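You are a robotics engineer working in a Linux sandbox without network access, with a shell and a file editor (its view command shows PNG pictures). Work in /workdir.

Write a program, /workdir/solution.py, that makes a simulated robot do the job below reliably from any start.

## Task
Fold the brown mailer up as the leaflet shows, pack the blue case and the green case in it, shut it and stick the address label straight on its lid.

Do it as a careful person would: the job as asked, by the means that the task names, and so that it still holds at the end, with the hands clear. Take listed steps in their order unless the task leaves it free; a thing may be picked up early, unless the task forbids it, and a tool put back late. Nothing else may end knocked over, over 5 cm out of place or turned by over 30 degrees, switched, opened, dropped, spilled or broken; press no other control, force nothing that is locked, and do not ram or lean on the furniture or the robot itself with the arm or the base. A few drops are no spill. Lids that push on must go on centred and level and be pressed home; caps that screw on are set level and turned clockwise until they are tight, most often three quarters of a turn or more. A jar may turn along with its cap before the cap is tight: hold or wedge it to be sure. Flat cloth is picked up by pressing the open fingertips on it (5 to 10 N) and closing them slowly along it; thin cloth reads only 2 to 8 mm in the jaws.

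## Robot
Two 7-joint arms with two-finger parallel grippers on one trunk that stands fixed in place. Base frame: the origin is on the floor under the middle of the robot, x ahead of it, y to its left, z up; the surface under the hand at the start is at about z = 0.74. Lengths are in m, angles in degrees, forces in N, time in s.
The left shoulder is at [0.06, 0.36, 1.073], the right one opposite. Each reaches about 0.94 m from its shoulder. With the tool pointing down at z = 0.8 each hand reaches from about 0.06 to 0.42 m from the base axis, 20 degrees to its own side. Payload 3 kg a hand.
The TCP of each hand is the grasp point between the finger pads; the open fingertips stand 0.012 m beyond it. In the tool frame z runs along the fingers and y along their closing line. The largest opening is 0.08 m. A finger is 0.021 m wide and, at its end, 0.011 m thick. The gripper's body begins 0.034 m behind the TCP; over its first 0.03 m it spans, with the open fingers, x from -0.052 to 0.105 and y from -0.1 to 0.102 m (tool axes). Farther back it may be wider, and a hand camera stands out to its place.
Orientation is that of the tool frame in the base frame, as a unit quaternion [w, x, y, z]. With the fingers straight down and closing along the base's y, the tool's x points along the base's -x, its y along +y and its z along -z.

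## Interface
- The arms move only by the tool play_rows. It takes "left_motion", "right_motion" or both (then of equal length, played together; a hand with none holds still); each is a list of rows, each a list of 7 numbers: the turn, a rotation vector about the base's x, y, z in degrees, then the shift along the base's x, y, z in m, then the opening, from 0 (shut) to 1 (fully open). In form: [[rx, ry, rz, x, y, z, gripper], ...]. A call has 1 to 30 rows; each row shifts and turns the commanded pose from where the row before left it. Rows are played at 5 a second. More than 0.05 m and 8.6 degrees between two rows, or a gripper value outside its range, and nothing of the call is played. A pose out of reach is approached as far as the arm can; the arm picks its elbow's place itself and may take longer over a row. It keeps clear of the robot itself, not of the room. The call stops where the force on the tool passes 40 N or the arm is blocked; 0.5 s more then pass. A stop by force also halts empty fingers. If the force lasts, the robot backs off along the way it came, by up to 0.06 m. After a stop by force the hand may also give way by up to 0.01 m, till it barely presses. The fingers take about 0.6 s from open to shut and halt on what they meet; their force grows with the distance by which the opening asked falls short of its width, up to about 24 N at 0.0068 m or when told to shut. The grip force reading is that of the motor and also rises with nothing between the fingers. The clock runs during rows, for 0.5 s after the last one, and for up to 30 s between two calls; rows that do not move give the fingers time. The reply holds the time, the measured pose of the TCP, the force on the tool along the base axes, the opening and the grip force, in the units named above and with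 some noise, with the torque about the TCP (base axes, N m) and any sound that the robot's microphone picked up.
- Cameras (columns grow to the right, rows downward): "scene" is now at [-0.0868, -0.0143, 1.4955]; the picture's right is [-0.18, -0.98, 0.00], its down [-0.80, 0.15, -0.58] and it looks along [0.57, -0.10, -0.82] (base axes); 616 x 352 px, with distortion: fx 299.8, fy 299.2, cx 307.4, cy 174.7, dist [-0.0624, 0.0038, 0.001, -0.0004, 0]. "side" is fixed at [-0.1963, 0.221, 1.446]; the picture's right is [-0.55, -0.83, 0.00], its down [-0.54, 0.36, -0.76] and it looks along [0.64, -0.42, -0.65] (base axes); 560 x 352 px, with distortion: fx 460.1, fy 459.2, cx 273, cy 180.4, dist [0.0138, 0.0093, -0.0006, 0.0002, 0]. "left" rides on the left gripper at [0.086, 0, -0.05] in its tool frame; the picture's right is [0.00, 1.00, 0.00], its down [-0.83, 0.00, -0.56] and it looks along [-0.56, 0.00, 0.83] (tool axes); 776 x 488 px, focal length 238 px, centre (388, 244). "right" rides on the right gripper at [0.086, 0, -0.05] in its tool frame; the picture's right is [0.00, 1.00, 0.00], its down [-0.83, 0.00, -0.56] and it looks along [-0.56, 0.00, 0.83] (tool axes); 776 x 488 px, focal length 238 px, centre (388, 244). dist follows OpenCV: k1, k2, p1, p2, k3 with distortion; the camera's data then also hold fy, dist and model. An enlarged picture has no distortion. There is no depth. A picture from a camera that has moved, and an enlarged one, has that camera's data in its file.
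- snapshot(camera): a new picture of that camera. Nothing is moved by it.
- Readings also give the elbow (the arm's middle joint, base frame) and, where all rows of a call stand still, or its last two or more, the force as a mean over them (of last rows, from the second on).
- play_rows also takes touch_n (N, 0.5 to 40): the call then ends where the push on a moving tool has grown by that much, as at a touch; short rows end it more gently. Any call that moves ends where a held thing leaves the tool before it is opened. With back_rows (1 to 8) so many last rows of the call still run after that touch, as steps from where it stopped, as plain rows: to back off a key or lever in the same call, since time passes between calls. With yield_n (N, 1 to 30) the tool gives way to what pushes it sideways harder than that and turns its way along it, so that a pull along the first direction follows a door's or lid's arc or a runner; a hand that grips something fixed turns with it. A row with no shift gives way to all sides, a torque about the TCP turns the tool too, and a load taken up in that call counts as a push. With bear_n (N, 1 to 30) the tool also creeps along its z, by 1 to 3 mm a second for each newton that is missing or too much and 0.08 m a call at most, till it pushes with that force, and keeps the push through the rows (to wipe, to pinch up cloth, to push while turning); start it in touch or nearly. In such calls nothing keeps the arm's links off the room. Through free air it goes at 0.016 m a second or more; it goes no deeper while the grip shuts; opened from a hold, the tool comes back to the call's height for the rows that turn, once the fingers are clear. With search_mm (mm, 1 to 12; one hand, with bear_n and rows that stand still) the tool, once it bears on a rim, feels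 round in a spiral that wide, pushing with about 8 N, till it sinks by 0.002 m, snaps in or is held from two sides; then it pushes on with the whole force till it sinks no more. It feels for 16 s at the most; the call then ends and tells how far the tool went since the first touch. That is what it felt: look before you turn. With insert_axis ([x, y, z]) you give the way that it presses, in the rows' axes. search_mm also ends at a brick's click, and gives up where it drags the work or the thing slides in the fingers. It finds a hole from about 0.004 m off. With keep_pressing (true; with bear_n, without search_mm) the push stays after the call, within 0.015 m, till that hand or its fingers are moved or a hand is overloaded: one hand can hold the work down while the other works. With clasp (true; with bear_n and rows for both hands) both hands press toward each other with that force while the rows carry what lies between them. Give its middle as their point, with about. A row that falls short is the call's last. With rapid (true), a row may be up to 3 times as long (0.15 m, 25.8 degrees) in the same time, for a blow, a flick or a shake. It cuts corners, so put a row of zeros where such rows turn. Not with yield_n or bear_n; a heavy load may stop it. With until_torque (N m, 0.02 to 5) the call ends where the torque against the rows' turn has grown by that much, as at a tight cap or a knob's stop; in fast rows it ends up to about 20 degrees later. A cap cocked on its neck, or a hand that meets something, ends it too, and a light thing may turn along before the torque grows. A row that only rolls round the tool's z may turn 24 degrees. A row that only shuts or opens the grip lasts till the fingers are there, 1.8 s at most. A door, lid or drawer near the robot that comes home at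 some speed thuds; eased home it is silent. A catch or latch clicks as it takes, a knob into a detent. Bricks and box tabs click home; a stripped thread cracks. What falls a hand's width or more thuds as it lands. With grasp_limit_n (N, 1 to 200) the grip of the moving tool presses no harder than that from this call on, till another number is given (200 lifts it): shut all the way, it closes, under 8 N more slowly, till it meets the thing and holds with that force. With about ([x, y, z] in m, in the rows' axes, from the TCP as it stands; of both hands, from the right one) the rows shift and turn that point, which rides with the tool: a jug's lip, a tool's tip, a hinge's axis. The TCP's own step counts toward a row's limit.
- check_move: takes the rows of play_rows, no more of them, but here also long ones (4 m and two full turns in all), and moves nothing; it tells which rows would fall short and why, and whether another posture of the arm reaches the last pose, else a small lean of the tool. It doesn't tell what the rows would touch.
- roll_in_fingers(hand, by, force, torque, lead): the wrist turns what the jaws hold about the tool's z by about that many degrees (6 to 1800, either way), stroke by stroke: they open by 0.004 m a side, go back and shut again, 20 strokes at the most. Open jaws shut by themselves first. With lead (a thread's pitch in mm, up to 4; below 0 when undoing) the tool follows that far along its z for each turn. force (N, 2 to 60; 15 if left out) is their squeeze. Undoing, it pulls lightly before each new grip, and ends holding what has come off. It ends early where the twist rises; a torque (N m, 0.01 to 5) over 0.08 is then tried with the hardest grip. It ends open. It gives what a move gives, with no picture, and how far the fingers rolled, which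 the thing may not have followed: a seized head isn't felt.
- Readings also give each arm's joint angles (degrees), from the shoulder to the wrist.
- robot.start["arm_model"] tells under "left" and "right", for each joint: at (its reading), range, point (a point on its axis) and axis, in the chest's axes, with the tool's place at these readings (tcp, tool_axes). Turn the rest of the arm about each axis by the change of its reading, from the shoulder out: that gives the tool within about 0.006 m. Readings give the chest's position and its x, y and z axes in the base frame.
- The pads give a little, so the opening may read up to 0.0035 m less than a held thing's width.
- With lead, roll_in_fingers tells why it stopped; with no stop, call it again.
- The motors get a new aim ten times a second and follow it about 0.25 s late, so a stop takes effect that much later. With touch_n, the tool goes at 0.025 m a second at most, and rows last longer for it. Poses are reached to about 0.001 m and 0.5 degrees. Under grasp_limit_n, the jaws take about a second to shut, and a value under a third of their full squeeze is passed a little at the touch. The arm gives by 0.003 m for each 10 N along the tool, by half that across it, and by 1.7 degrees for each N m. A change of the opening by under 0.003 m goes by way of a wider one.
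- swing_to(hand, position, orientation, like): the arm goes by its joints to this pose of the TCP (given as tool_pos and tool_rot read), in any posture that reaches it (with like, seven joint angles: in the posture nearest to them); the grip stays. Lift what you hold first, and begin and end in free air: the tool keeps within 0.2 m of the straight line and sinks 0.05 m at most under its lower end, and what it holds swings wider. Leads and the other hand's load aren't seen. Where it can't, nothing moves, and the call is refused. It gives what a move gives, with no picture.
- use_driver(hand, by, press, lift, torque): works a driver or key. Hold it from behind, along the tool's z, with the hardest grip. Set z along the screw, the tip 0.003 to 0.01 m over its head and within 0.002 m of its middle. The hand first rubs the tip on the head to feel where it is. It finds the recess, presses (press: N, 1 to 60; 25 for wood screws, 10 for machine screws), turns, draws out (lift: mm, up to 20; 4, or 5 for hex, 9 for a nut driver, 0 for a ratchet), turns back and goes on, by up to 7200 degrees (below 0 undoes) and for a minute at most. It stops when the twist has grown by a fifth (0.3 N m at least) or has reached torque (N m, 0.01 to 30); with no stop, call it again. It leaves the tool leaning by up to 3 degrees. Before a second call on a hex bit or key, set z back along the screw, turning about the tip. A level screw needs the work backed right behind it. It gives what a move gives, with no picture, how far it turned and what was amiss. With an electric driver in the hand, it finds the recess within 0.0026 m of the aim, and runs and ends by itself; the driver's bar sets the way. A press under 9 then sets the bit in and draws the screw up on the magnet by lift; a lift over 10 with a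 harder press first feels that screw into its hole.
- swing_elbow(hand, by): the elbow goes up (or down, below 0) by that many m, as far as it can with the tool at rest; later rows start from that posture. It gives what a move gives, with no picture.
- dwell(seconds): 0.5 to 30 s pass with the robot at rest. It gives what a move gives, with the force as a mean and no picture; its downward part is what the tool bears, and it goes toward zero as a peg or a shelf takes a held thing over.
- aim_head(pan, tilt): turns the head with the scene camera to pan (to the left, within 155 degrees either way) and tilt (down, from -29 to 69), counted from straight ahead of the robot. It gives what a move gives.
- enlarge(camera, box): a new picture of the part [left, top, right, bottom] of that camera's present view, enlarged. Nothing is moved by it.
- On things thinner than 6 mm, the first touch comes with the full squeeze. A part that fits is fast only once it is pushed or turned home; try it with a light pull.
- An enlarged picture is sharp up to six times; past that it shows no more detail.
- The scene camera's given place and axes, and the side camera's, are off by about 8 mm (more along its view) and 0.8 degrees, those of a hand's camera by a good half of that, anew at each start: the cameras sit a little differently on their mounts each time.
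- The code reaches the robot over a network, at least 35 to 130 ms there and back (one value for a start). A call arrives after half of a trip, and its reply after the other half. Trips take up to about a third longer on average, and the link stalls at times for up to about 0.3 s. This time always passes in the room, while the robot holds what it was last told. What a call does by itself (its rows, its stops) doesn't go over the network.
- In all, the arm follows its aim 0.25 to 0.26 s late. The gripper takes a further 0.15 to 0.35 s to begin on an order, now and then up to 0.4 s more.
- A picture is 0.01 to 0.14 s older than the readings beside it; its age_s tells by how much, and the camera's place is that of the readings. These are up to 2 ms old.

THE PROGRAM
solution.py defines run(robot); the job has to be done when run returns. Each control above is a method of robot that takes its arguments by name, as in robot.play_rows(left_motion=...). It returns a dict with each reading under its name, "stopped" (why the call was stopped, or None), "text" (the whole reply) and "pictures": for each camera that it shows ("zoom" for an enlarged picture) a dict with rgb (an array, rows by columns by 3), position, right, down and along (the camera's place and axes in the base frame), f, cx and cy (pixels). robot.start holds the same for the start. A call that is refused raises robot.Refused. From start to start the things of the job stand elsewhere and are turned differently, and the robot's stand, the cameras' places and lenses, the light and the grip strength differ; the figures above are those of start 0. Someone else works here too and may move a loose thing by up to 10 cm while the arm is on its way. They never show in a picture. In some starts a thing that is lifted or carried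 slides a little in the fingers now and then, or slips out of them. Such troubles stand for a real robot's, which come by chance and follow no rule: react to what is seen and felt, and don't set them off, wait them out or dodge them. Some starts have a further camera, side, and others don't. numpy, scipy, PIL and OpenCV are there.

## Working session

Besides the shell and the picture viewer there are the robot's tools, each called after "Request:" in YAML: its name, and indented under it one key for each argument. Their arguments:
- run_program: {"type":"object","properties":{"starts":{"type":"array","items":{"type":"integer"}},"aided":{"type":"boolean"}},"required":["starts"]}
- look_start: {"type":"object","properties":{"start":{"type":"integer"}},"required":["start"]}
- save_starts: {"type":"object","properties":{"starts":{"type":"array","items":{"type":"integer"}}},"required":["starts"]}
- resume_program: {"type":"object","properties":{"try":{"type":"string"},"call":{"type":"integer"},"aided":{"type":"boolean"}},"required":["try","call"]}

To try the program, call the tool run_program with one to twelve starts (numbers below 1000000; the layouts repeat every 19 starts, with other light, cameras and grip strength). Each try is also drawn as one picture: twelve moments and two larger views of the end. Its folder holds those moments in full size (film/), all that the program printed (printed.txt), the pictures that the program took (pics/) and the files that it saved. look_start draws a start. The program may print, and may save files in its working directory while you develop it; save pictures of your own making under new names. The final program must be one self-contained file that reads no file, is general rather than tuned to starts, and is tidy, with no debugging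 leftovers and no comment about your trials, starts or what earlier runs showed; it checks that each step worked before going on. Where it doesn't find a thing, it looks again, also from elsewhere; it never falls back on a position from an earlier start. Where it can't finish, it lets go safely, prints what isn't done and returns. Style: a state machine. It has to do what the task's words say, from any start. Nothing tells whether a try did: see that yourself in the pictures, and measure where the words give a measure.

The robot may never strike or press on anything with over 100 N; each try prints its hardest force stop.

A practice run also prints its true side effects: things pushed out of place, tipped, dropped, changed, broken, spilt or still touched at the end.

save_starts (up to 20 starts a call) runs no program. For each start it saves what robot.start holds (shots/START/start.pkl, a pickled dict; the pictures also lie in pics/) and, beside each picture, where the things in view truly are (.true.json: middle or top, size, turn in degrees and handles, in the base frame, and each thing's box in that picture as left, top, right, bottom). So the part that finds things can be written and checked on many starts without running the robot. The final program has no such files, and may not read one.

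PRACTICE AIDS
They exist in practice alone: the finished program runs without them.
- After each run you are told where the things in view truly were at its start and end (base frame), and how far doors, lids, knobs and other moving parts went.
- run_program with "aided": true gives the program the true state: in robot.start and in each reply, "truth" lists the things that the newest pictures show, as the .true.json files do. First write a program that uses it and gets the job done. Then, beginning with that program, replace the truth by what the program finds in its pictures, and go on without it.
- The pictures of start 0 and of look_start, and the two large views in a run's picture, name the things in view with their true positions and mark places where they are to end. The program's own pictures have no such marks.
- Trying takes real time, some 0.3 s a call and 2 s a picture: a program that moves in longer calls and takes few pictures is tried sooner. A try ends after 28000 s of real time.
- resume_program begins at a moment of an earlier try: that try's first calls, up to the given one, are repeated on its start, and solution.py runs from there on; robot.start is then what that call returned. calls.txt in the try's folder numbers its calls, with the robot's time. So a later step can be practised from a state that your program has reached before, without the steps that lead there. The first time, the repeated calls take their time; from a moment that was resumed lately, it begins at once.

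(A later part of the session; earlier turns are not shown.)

```bash
cd /workdir/dev; cat fold.py
```

```text
# ---------------------------------------------------------------- the moves of one hand

CRUISE = 240.0   # height of the fingertips on the way
BY_WALL = 135.0  # their height over the feeder, where more would bring the forearm against the wall
BITE = 22.0      # how far the fingers reach past a flap's edge
ROOF_X = 15.0    # where the fingers take the lid
TIPPED = 28.0    # bend of the lid when the fingers take it
NUDGED = 104.0   # how far the lid is pushed to set the back wall upright
DRAGGED = 0.8    # the share of the fingers' way that a dragged blank follows
# the legs of a flap's way up: the slope of the push on its edge, and the flap's angle row by row
GENTLE = ((0, (0.5, 1.2, 2.2, 3.5, 5, 7, 9, 11, 13, 16, 19, 22, 25, 28)), (30, range(31, 47, 3)), (50, range(49, 65, 3)))
BRISK = ((10, (0.7, 2, 4, 7, 11, 16, 22, 29, 36, 43)), (45, (48, 53, 58, 64)))
COAXING = (0.5, 1.2, 2.2, 3.5, 5, 7, 9, 11, 9, 7, 5, 4, 3.3, 3.3)
ROLLING = ((65, 60), (50, 62), (38, 72), (27, 86), (17, 100), (9, 112), (4, 112))  # slopes of the label and of the fingers
SWEEP = ((34, 12), (34, 2), (30, -8), (24, -14), (18, -18), (12, -20), (6, -20), (0, -19), (-5, -17), (-11, -15))  # of a finger round an ear


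@dataclass
class Grasp:
    """How the fingers hold the label: their angle to it, and how far their tips are off its middle line and short of its first bend."""
    skew: float
    aside: float = 0.0
    short: float = 7.0


class Worker:
    """The moves are written for the right hand at the mailer's right end, and mirrored for the left hand."""

    def __init__(self, hands, eyes, hand):
        self.hands, self.eyes, self.hand = hands, eyes, hand
        self.side = 1 if hand == "right" else -1
        self.holding, self.headroom = None, CRUISE
        self.carries_label, self.grasp = False, None

    @property
    def site(self):
        return self.eyes.site.facing(self.side)

    @property
    def aim(self):
        return self.hands.aim[self.hand]

    @property
    def width(self):
        return self.hands.width(self.hand)

    def grip(self, *place):
        return self.site.grip(*place)

    def move(self, *path, **options):
        self.hands.move(self.hand, *path, **options)

    def bear(self, newtons, rest=3, toward=DOWN, **options):
        self.move(self.aim, rest=rest, bear_n=newtons, insert_axis=toward.tolist(), **options)

    def look(self):
        self.eyes.check_mailer()

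    def foresee(self, goals, mishaps=()):
        """Tells the eyes which creases are about to be bent; of a pair, the one at this hand's end is meant."""
        self.eyes.foresee({name if name in self.eyes.angles else f"{self.hand} {name}": goal for name, goal in goals.items()}, mishaps)

    def side_angles(self):
        """The angle of this end's outer wall, and the bend from there to the inner wall."""
        outer, top, inner = (self.eyes.angles[f"{self.hand} {part}"] for part in SIDE_PARTS)
        return outer, top + inner

    @staticmethod
    def overhead(pose, height=CRUISE):
        return pose.raised(max(0.0, height + TIP - (pose.p[2] - TABLE) / MM))

    def rise(self, width):
        """Goes up as far as there is headroom; if the other arm is in the way, it first makes way to its own side."""
        def go_up():
            top = self.overhead(self.aim, self.headroom)
            self.move(top, top.opened(width))

        try:
            go_up()
        except Trouble:
            if "other arm" not in self.hands.reply["text"]:
                raise
            self.move(self.aim.shifted(vec(0, -0.08 * self.side, 0)))
            go_up()

    def fly_over(self, pose, *later):
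        """Goes to the cruising height over a pose, in a posture that suits the later poses too."""
        self.rise(pose.width)
        self.hands.swing(self.hand, self.overhead(pose), pose, *later, self.overhead((pose, *later)[-1]))
        self.headroom = CRUISE

    def travel(self, pose, *later):
        self.fly_over(pose, *later)
        self.move(pose)

    def is_near(self, pose):
        return np.linalg.norm(turn_between(self.aim.R, pose.R)) < 8 and np.linalg.norm(self.aim.p - pose.p) < 0.2

    def approach(self, pose, *later):
        """Goes straight to a pose if the hand is already turned for it, else by way of the cruising height."""
        if not self.is_near(pose):
            self.fly_over(pose, *later)
        self.move(pose)

    def loose(self, width):
        return 0 if self.carries_label else min(FULL_OPENING, width)

    def rest(self, ahead=0.43, aside=0.34):
        """Waits beside the work, with the camera looking at it."""
        self.let_go()
        pose = Site(vec(ahead, -aside * self.side, TABLE), -90, self.side).grip((0, 0, 270), DOWN, vec(1, -1, 0), self.loose(FULL_OPENING))
        if np.linalg.norm(self.aim.p - pose.p) > 0.01 or np.linalg.norm(turn_between(self.aim.R, pose.R)) > 3:
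            self.fly_over(pose)

    def draw_off(self):
        """Loosens the fingers and, unless they are high enough, takes them out of whatever they were doing."""
        self.hands.take_over(self.hand)
        self.holding = None
        loose = self.aim.opened(self.loose(self.width + 8))
        high = (loose.p[2] - TABLE) / MM > self.headroom
        for pose in [loose] if high else [loose, loose.backed(50), loose.backed(50).raised(30)]:
            self.hands.play({self.hand: [pose]}, step=12, rest=1, grasp_limit_n=200)

    def land(self, pose):
        """Comes down to just over a pose and feels for the surface."""
        self.move(pose.raised(3), step=4, rest=2)
        self.bear(4, rest=5)

    # ---- holding

    HOLDS = {"base": ((70, 50, CARD + 4.4), leaning(OUTWARD, 30), OUTWARD, 76),
             "flap": ((143, 0, CARD + 4.4), leaning(OUTWARD, 30), OUTWARD, 68),
             "wall": ((68, -6, RIM_Z + 7), leaning(OUTWARD, 70) * cos(9) + BACK * sin(9), leaning(OUTWARD, 160), 46),
             "wall's front": ((68, -23, RIM_Z + 7), leaning(OUTWARD, 70) * cos(9) + BACK * sin(9), leaning(OUTWARD, 160), 20),
             "wall's edge": ((78, 0, RIM_Z + 8.6), leaning(OUTWARD, 80), UP, 52)}

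    def hold(self, part):
        """Pins the mailer down with the fingertips, unless they already do."""
        if self.holding == part and self.hands.force(self.hand)[2] > 12:
            return
        place, again = self.HOLDS[part], self.holding == part
        self.let_go()
        if not again:
            self.fly_over(self.grip(*place))
            self.look()
            self.move(self.overhead(self.off(part, self.grip(*place))))
        self.move(self.off(part, self.grip(*place)))
        self.look()
        self.move(self.grip(*place).raised(16))
        self.holding = part
        self.land(self.grip(*place))
        self.bear(12, rest=2)
        self.bear(24, rest=4, keep_pressing=True)

    @staticmethod
    def off(part, pose):
        """Where the hand comes down to a hold, or goes up from it, clear of the lid's wing."""
        return pose.raised(18).backed(20 if part == "wall's edge" else 40)

    def let_go(self):
        part, self.holding = self.holding, None
        if part:
            self.move(self.aim.raised(18), self.off(part, self.aim))

    def draw(self, goal):
        """Presses both fingertips on the flat side flap and draws the mailer to that site."""
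        def tips(site, z=CARD):
            return site.facing(self.side).grip((168, 0, z), DOWN, OUTWARD, 54)

        self.travel(tips(self.site, 90), tips(self.site), tips(goal))
        self.look()
        self.move(tips(self.site, 20), step=25)
        self.land(tips(self.site))
        self.bear(9)
        start, end, pressed = tips(self.site), tips(goal), self.aim
        self.hands.play({self.hand: [Pose(pressed.p + (end.p - start.p) / DRAGGED, end.R, end.width)]}, step=3, swing=1, bear_n=9)
        self.eyes.foresee_move(pressed.p, (self.aim.p - pressed.p) * DRAGGED, turn_between(pressed.R, self.aim.R)[2] * DRAGGED)
        self.move(self.aim.raised(90))
        self.look()

    # ---- front and back walls

    def seat_pad(self, beside, inward, newtons):
        """Feels for the table beside a flap, then for the flap's edge, and presses one pad against it."""
        self.land(beside)
        support = self.hands.force(self.hand)[2]
        self.move(self.aim.raised(GIVE * support + 0.5) if support > 2 else beside.raised(-2), rest=1)
        for _ in range(4):
            before = self.hands.measured(self.hand).p
            self.bear(3.5, rest=6, toward=inward)
            if (self.hands.measured(self.hand).p - before) @ inward < 1.2 * MM:
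                break
        for seating in (9, 2.5) if support > 2 else ():
            self.bear(seating, rest=4)
        self.bear(newtons, rest=4, toward=inward)
        return self.aim

    def raise_flap(self, flap, newtons, lift=GENTLE, coax=False):
        """Stands a flat flap up with one pad pressed against its edge, so that it stays half raised.

        A flap that was pressed flat gives the pad little hold. Coaxed up a little and let down gently, it stays just off the table.
        """
        length = flap.length

        def beside():
            return self.grip(flap.at(length + 7, 1), leaning(flap.outward, 4), OUTWARD if flap.outward[1] else FRONT, 60, flap.outward, 30)

        def arc(angle, beyond=0.0):
            radius = length + beyond
            return start.raised(radius * sin(angle)).shifted(inward * (length - radius * cos(angle)) * MM)

        self.approach(beside().raised(45), beside(), beside().raised(length).shifted(self.site.vector(-flap.outward) * length * MM))
        self.look()
        self.move(beside().raised(17))
        self.foresee(flap.raised)
        inward = self.site.vector(-flap.outward)
        if coax:
            start = self.seat_pad(beside(), inward, 5)
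            self.move(*map(arc, COAXING), bear_n=5, insert_axis=inward.tolist())
            self.move(self.aim.shifted(-inward * 4 * MM), step=1.5)
        start = self.seat_pad(beside(), inward, newtons)
        for slope, angles in lift:
            push = inward * cos(slope) - UP * sin(slope)
            self.move(*map(arc, angles), bear_n=newtons, insert_axis=push.tolist())
            crept = self.aim.p - arc(angles[-1]).p
            if crept @ push > 10 * MM:
                return self.move(self.aim.raised(25).shifted(-inward * 15 * MM))
            start = start.shifted(crept)
        self.move(arc(74, -1), arc(84, -1), step=6)
        self.move(arc(70, 5), arc(55, 14), arc(55, 14).raised(15), step=20)

    def pinch_tuck(self, *later):
        """Stands the half-raised tuck up with one pad and pinches it."""
        def pad(out, up, width=60):
            return self.grip((8, TUCK_Y + out, up + HINGE_Z), leaning(OUTWARD, 10), OUTWARD, width, BACK, width / 2)

        self.travel(pad(TUCK + 6, 70), pad(TUCK + 6, 4), *later)
        self.look()
        self.foresee({"tuck flap": 40})
        self.move(pad(TUCK + 6, 20))
        self.move(pad(TUCK + 6, 4), pad(TUCK - 2, 4), step=5)
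        self.move(*[pad(TUCK * cos(a) - 1, TUCK * sin(a) - low) for a, low in ((26, 14), (34, 14), (42, 14), (50, 15), (60, 18))], step=5)
        self.move(*[pad(out, TUCK - BITE, width) for out, width in ((17, 52), (13, 44), (9, 36), (6, 28), (4, 20), (3, 12), (1, 2))], step=6)
        self.pinch("tuck flap")

    def pinch(self, name):
        self.move(self.aim.opened(0), rest=1)
        if not 0.5 < self.width < 5:
            raise Trouble(f"the {name} is not between the fingers")

    def draw_back_wall(self):
        """Draws lid and back wall over the base by the tuck, so that the wall stays standing."""
        def drawn(angle, radius=WALL + LID + 1):
            lean, reach = np.interp(angle, [70, 155], [0, 10]), TUCK - BITE - HINGE_Z
            return self.grip((8, WALL_Y + radius * cos(angle) - reach * sin(lean), HINGE_Z + radius * sin(angle) + reach * cos(lean)),
                             turn(OUTWARD, lean) @ leaning(OUTWARD, 10), OUTWARD, 0)

        self.pinch_tuck(drawn(80), drawn(150), drawn(84))
        self.foresee({"back wall": 68, "lid": 8, "tuck flap": 0})
        self.move(*[drawn(a) for a in range(10, 151, 10)], step=20, rest=1)
        self.move(*[drawn(a, WALL + LID) for a in (135, 120, 100, 84)], step=30)
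        self.move(self.aim.opened(40), rest=1)
        self.move(self.aim.raised(45))

    def outside(self, end, out, up, x=32):
        """The fingers' sides that far outside the crease of the back wall (`end` is 1) or of the front wall (-1)."""
        lean = np.interp(out, [-12, 2], [8, 22]) if end > 0 else 8
        return self.grip((x, end * (WALL_Y + 9 + out), up), leaning(BACK * end, lean), BACK * end, 10)

    def on_wall(self, end, angle, radius=42, x=32):
        return self.outside(end, radius * cos(angle) + HINGE_Z * sin(angle), HINGE_Z + radius * sin(angle) - HINGE_Z * cos(angle), x)

    def crease_wall(self, end):
        """Pushes the front or back wall far over the base, so that it springs back nearly upright."""
        away = self.outside(end, *((90, 45) if end > 0 else (62, 50)))
        self.travel(away, self.on_wall(end, 149, 52), away)
        self.look()
        ears = {f"{hand} {'back' if end > 0 else 'front'} ear": -14 for hand in HANDS}
        self.foresee(ears | ({"back wall": 82, "lid": 5, "left lid wing": 0, "right lid wing": 0} if end > 0 else {"front wall": 83}))
        way = ((40, 38),) if end > 0 else ((62, 22), (58, 10), (50, 13), (44, 21), (36, 28), (26, 35))
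        self.move(*[self.outside(end, *at) for at in way + ((14, 42),)], step=10)
        self.move(*[self.on_wall(end, *at) for at in ((90, 47), (105, 50), (120, 52), (135, 53), (143, 53), (149, 53))], step=8, rest=2)
        self.bear(15)
        self.bear(30, rest=8)
        self.move(*[self.on_wall(end, a, 52) for a in (140, 120, 100, 80)], self.outside(end, 30, 50), away, step=20)

    def nudge_back_wall(self):
        """Pushes the lid, and the back wall with it, a little past upright; the wall then stays as upright as its crease allows."""
        def tips(slope, out=0):
            return self.grip((32, WALL_Y + 10 + (WALL + LID) * cos(slope) + out, (WALL + LID) * sin(slope)), leaning(BACK, 10), BACK, 10)

        def behind():
            slope = min(self.eyes.slopes())
            return tips(slope, TUCK * cos(slope - 12) + 12)

        self.travel(behind().raised(80), behind(), tips(NUDGED))
        self.look()
        away, slope = behind(), min(self.eyes.slopes())
        self.foresee({"back wall": 85})
        self.move(away.raised(80), away, step=25)
        self.move(*map(tips, np.linspace(slope, NUDGED, 5)), step=10, rest=1)
        self.move(tips(90), tips(80), tips(74), step=10)
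        self.move(tips(70).raised(80), step=25)

    def square_front_wall(self):
        """Pushes the front wall upright with the shut fingers."""
        def pad(out):
            return self.grip((10, -WALL_Y - HINGE_Z - out, 42), leaning(FRONT, 15), OUTWARD, 0, BACK, FINGER)

        self.travel(pad(32).raised(30), pad(0))
< truncated lines 313-439 >
...m), jaws(31), jaws(16))
        self.move(jaws(4), step=4, patience=0)
        self.move(jaws(4, 72), rest=1)
        self.move(jaws(110, 72))

    def pack_case(self):
        """Lowers the held case between the walls; the hand's body nudges the lid back."""
        def jaws(y, z, width=0, x=0):
            return self.grip((x, y, z), leaning(FRONT, 10), OUTWARD, width)

        self.carry(self.aim.raised(55), jaws(-60, 86, x=170), jaws(-60, 86))
        with suppress(Lost):
            self.look()
        self.foresee({"lid": -14})
        self.carry(jaws(-55, 84), jaws(3, 80), jaws(3, 70), step=8)
        self.move(jaws(3, 52), step=4, patience=0)
        self.move(jaws(3, 52, 57), rest=2)
        self.move(jaws(3, 76, 57), jaws(-55, 84, 57), jaws(-55, 130, 57), step=15)

    # ---- lid

    def fold_wing(self):
        """Sweeps a wing of the lid round with one finger, then squeezes it flat on the lid."""
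        along = leaning(OUTWARD, 67)

        def finger(x, y):
            return self.grip((WING_X + x, y, 104), along, UP, 56, FRONT, (56 + FINGER) / 2)

        def jaws(x, y, width):
            return self.grip((WING_X + x, y, 104), along, UP, width)

        def start():
            back, lid = self.eyes.slopes()
            return finger(35, WALL_Y + WALL * cos(back) + 50 * cos(lid) + 24)

        self.approach(start().backed(45))
        self.look()
        self.move(start())
        self.foresee({"lid wing": 98, "lid": 0})
        self.move(*[finger(*at) for at in ((35, 50), (35, 30), (34, 12), (30, 0))], step=9)
        self.move(*[finger(*at) for at in ((20, -4), (8, -2), (-8, 4), (-19, 14), (-26, 22))], step=7)
        self.move(*[jaws(-26, y, width) for y, width in ((50, 42), (47, 28), (45, 14), (45, 0))], rest=3)
        self.move(*[jaws(*at) for at in ((-26, 42, 26), (-22, 38, 48), (-10, 32, 70), (10, 32, 76))], step=6)
        self.move(self.aim.backed(65))

    def crease_tuck(self):
        """Pinches the tuck of the open lid and bends it forward about its crease."""
        def jaws(slope, lean, width=0):
            reach = TUCK - BITE
            return self.grip((36, WALL_Y + (WALL + LID) * cos(slope) - reach * sin(lean), HINGE_Z + (WALL + LID) * sin(slope) + reach * cos(lean)),
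                             leaning(FRONT, lean), OUTWARD, width)

        def slope():
            back, lid = self.eyes.slopes()
            return (WALL * back + LID * lid) / (WALL + LID)

        self.travel(jaws(slope(), 0, 80).raised(50), jaws(56, 66), jaws(78, 38))
        self.look()
        self.move(jaws(slope(), 0, 80).raised(50), jaws(slope(), 0, 80), step=20)
        self.pinch("tuck flap")
        taut = dict(bear_n=3, insert_axis=self.site.vector((0, cos(62), sin(62))).tolist())
        way = [jaws(*stage) for stage in zip(np.linspace(slope(), 56, 10), np.linspace(0, 66, 10))]
        self.foresee({"tuck flap": 52, "lid": 5})
        self.move(*way, swing=4, **taut)
        self.move(jaws(64, 48), jaws(74, 40), jaws(78, 38))
        self.move(jaws(78, 38, 36), rest=1)
        self.move(self.aim.backed(45))

    @staticmethod
    def on_lid(back, lid, out=LID, tuck=0, on_tuck=0):
        """A point on the outside of the lid or its tuck; `back` and `lid` are the slopes of back wall and lid."""
        def along(angle):
            return vec(0, cos(angle), sin(angle))

        return vec(ROOF_X, WALL_Y, HINGE_Z) + WALL * along(back) + out * along(lid) + on_tuck * along(lid + tuck) + HINGE_Z * along(lid + tuck - 90)

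    def roof_points(self, back, lid, tuck):
        """Where one fingertip touches the tuck, clear of the front wall, and the other the lid."""
        return self.on_lid(back, lid, LID, tuck, min(30, self.on_lid(back, lid)[2] - RIM_Z - 7)), self.on_lid(back, lid, LID - 42)

    def astride(self, front, rear):
        return self.grip((front + rear) / 2, np.cross(rear - front, OUTWARD), OUTWARD, np.linalg.norm(rear - front))

    def reopen_lid(self):
        """Pushes a half-shut lid back by the tuck's edge, so that it can be shut anew."""
        def pad(lid, gap=0):
            edge = self.on_lid(self.eyes.slopes()[0], lid, LID, self.eyes.angles["tuck flap"], TUCK)
            return self.grip(edge + FRONT * gap + DOWN * 16, DOWN, OUTWARD, FULL_OPENING, FRONT, FULL_OPENING / 2)

        self.travel(pad(self.eyes.slopes()[1], 14).raised(60), pad(64))
        self.look()
        slope = self.eyes.slopes()[1]
        self.foresee({"lid": 15})
        self.move(pad(slope, 14).raised(60), pad(slope, 14), *map(pad, np.linspace(slope, 64, 9)), step=12)
        self.move(pad(80, 5), pad(100, 10), pad(115, 14), pad(115, 14).raised(60), step=20)

    def tip_lid(self, bend):
        """Pushes the lid forward by its tuck and bends the tuck in, till both lie between the fingertips. Returns the slopes of wall and lid."""
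        def roof(lid, tuck):
            return self.astride(*self.roof_points(back, lid, tuck))

        def pushing(lid, tuck, width=56):
            return self.grip(self.roof_points(back, lid, tuck)[0], leaning(BACK, 22), OUTWARD, width, FRONT, width / 2)

        back = 88
        self.travel(pushing(90, 45).raised(70), roof(115, 110), roof(155, bend), self.astride(vec(ROOF_X, -56, 76), vec(ROOF_X, 0, 61)))
        self.look()
        (back, lid), tuck = self.eyes.slopes(), self.eyes.angles["tuck flap"]
        tipped = max(lid + 3, back + TIPPED)
        self.move(pushing(lid - 8, tuck).raised(45), pushing(lid - 8, tuck).raised(8))
        self.foresee({"lid": tipped - back, "back wall": back, "tuck flap": 90})
        early = ((lid - 2, tuck), (max(lid, tipped - 8), tuck + 8), (tipped - 2, tuck + 18))
        self.move(*[pushing(*stage) for stage in early], step=7)
        self.move(*[pushing(tipped, *stage) for stage in zip(np.linspace(tuck + 24, 100, 4), (56, 54, 52, 50))], step=5)
        self.move(roof(tipped, 105), roof(tipped + 3, bend), rest=2)
        return back, tipped + 3

    def tuck_in(self, bend):
        """Takes the lid down till the tuck, bent that far, is behind the front wall; the front finger then makes way for the other.

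        The less the tuck is bent on its way, the harder it springs against the wall and the better it holds the lid.
        """
        def released(lid, front):
            return self.astride(vec(ROOF_X, *front), self.roof_points(back, lid, 90)[1])

        back, lid = self.tip_lid(bend)
        self.foresee({"lid": 180 - back}, {"tuck flap": -10})
        slopes = np.linspace(lid, 164, 18)
        way = [self.roof_points(back, *stage) for stage in zip(slopes, np.interp(slopes, [150, 164], [bend, 104]))]
        self.move(*[self.astride(*points) for points in way], step=5, swing=3)
        self.move(*[released(*stage) for stage in zip(np.linspace(164, 169, 6), np.linspace(way[-1][0][1:], (-54, 74), 6))], step=4, swing=3)
        self.move(*[released(slope, (-54, 74)) for slope in (173, 177)], step=3, swing=3)
        self.bear(10, rest=8)
        self.move(self.aim.raised(15), step=4)
        self.move(self.aim.raised(60))

    def press_lid(self, x=ROOF_X):
        """Presses the lid home and draws it forward till the tuck bears on the front wall."""
        def tips(lid):
            return self.grip((x, *self.on_lid(self.eyes.slopes()[0], lid, LID - 26)[1:]), DOWN, OUTWARD, 0)

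        self.travel(tips(self.eyes.slopes()[1]).raised(40), tips(180))
        self.look()
        slid_back = WALL * cos(self.eyes.slopes()[0])
        self.foresee({"back wall": 90, "lid": 90, "tuck flap": 88}, {"back wall": 82})
        self.move(tips(180).raised(40), step=10)
        self.hands.play({self.hand: [tips(180).raised(3)]}, step=3, touch_n=12)
        self.bear(16, rest=10)
        backward = self.site.vector(BACK)
        for drawn in range(2, 13, 2):
            self.move(self.aim.shifted(-backward * 2 * MM), rest=2, bear_n=16, insert_axis=DOWN.tolist())
            if drawn > slid_back + 4 and self.hands.force(self.hand) @ backward > 6.5:
                break
        self.move(self.aim.raised(15), step=4)
        self.move(self.aim.raised(60))

    # ---- label

    @staticmethod
    def pad_at(site, at, beyond, pitch, skew, width):
        """The pose in which the point `beyond` mm past the near fingertip lies at `at`; `skew` swings the hand to the left."""
        across, down = vec(0, sin(pitch), cos(pitch)), vec(0, cos(pitch), -sin(pitch))
        return site.grip(at - beyond * down, turn(across, -skew) @ down, INWARD, width, -across, width / 2)

    def take_label(self, find):
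        """Lifts the label's free end with one pad, pinches it and peels it off.

        The pad keeps a little short and meets the edge on its way up: pushed toward the feeder, the label would buckle or slide.
        """
        arm = self.hands.arms[self.hand]

        def pad(label, skew, inward, up, width=60):
            return self.pad_at(label, (0, inward - 2 - 1.5 * LABEL_THIRD, FEEDER_Z + up), -15, 60, skew, width)

        def lifted(angle, width=60):
            return pad(label, skew, LABEL_THIRD * (1 - cos(angle)), LABEL_THIRD * sin(angle), width)

        def beside(label, skew):
            return pad(label, skew, -4, -7)

        def way(skew):
            return [beside(label, skew).backed(30).raised(48), beside(label, skew), pad(label, skew, 0, 90)]

        label = find()
        skew = min((0, 10, 20, 30, 40), key=lambda skew: arm.effort(way(skew)) + arm.effort(self.label_way(Grasp(skew))) + skew / 100)
        self.rise(60)
        self.hands.swing(self.hand, *way(skew))
        self.headroom = BY_WALL
        self.move(beside(find(), skew).backed(30).raised(13))
        label = find()
        self.move(beside(label, skew).backed(25), beside(label, skew), step=8, rest=1)
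        self.move(pad(label, skew, 0, -7), *map(lifted, (5, 20, 35, 45)), step=3, rest=1)
        self.move(*map(lifted, np.linspace(45, 60, 15), np.linspace(56, 0, 15)), rest=3)
        if self.width > 5:
            self.move(self.aim.opened(60), rest=3)
            raise Trouble("the label does not lie flat between the fingers")
        self.carries_label, self.grasp = True, Grasp(skew)
        self.move(*[self.aim.shifted(label.vector(by) * MM) for by in ((0, 4, 22), (0, 10, 60))], step=5)
        self.move(self.aim.shifted(vec(0, 0.04, 0.03)))

    def over_lid(self, grasp, slope, pitch):
        """The pose in which the held label's far end is at its place on the lid, and the label rises from there at that slope."""
        bend = grasp.aside, LABEL_THIRD * (1.5 - 2 * cos(slope)), RIM_Z + 2 * LABEL_THIRD * sin(slope)
        return self.pad_at(self.eyes.label_place(), bend, grasp.short, pitch, grasp.skew, 0)

    def label_way(self, grasp):
        """It begins where the head's camera sees the held label against the lid."""
        shown = self.pad_at(self.eyes.label_place(), (-15, -65, 175), grasp.short, 113, grasp.skew, 0)
        first, last = (self.over_lid(grasp, *ROLLING[end]) for end in (0, -1))
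        return [shown, first.raised(20), first, last, last.raised(170)]

    def check_grasp(self):
        """Goes by the picture if that shows that the label has slid in the fingers."""
        held = self.eyes.find_held_label(self.hands.measured(self.hand), self.grasp.skew)
        x, y, _ = turn(UP, -held.yaw) @ on_table(held.origin)
        if abs(held.yaw - self.grasp.skew) > 2 or np.hypot(x + self.grasp.aside, y - LABEL_THIRD / 2 - self.grasp.short) > 7:
            self.grasp = Grasp(held.yaw, -x, y - LABEL_THIRD / 2)

    def lay_label(self):
        """Rolls the label down on the lid from its far end, pins it with one finger and draws the other off the glue."""
        def press(pose, newtons, rest):
            """A stop is passed over: the finger has to be off the glue before the hand goes up."""
            self.hands.play({self.hand: [pose]}, rest=rest, bear_n=newtons, insert_axis=DOWN.tolist())

        def open_to(width, staying, rest):
            """Opens the fingers while the far one (1) or the near one (-1) stays where it is."""
            press(self.aim.shifted(-staying * across * (width - self.aim.width) / 2 * MM).opened(width), 8, rest)

        self.rest()
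        self.hands.swing(self.hand, *self.label_way(self.grasp))
        for look in (self.look, self.check_grasp):
            with suppress(Lost):
                look()
        self.move(self.over_lid(self.grasp, *ROLLING[0]).raised(20), step=15)
        self.look()
        self.carries_label = False
        self.move(*[self.over_lid(self.grasp, *stage) for stage in ROLLING], step=4, swing=4)
        press(self.aim, 3, 6)
        press(self.aim, 8, 4)
        across = self.site.vector((0, sin(ROLLING[-1][1]), cos(ROLLING[-1][1])))
        for width in (3.5, 10):
            open_to(width, -1, 7)
        for width in (16, 22, 30, 38, 48, 60):
            open_to(width, 1, 2)
        self.move(self.aim.raised(40), step=5)

    def press_label(self, label):
        """Presses the label down all over with the shut fingertips."""
        for y in (0, -LABEL_THIRD, LABEL_THIRD):
            for x in (-12, 12):
                pose = label.grip((x, y, RIM_Z), DOWN, OUTWARD, 0)
                self.approach(pose.raised(25))
                self.land(pose)
                self.bear(10)
                self.move(pose.raised(25))
        self.move(self.aim.raised(60))


def drag(hands, eyes, places, shift, by):
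    """Presses shut fingertips on the blank at these places from its middle, and shifts and turns them about it."""
    middle = eyes.site.point(MIDDLE)
    poses = {worker.hand: Site(middle + place, 0).grip((0, 0, CARD), DOWN, vec(0, -worker.side, 0), 0) for worker, place in places.items()}
    if not all(worker.is_near(poses[worker.hand]) for worker in places):
        for worker in places:
            worker.rise(0)
        for worker in places:
            worker.fly_over(poses[worker.hand])
    hands.move_both({hand: [pose.raised(90)] for hand, pose in poses.items()})
    eyes.check_mailer()
    if np.linalg.norm(eyes.site.point(MIDDLE) - middle) > 20 * MM:
        return
    hands.move_both({hand: [pose.raised(16)] for hand, pose in poses.items()}, step=25)
    hands.move_both({hand: [pose.raised(3)] for hand, pose in poses.items()}, step=4, rest=2)
    hands.move_both({hand: [hands.aim[hand]] for hand in poses}, rest=5, bear_n=4)
    pressed = np.array([worker.aim.p for worker in places])
    hands.play({worker.hand: [worker.aim.shifted(shift * part + turn(UP, by * part) @ place - place) for part in np.linspace(0, 1, 9)]
                for worker, place in places.items()}, step=3, bear_n=8)
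    went = np.linalg.norm([worker.aim.p for worker in places] - pressed, axis=1).sum()
    part = DRAGGED * went / sum(np.linalg.norm(shift + turn(UP, by) @ place - place) for place in places.values())
    eyes.foresee_move(middle, shift * part, by * part)
    hands.move_both({hand: [hands.aim[hand].raised(90)] for hand in poses})
    eyes.check_mailer()
```

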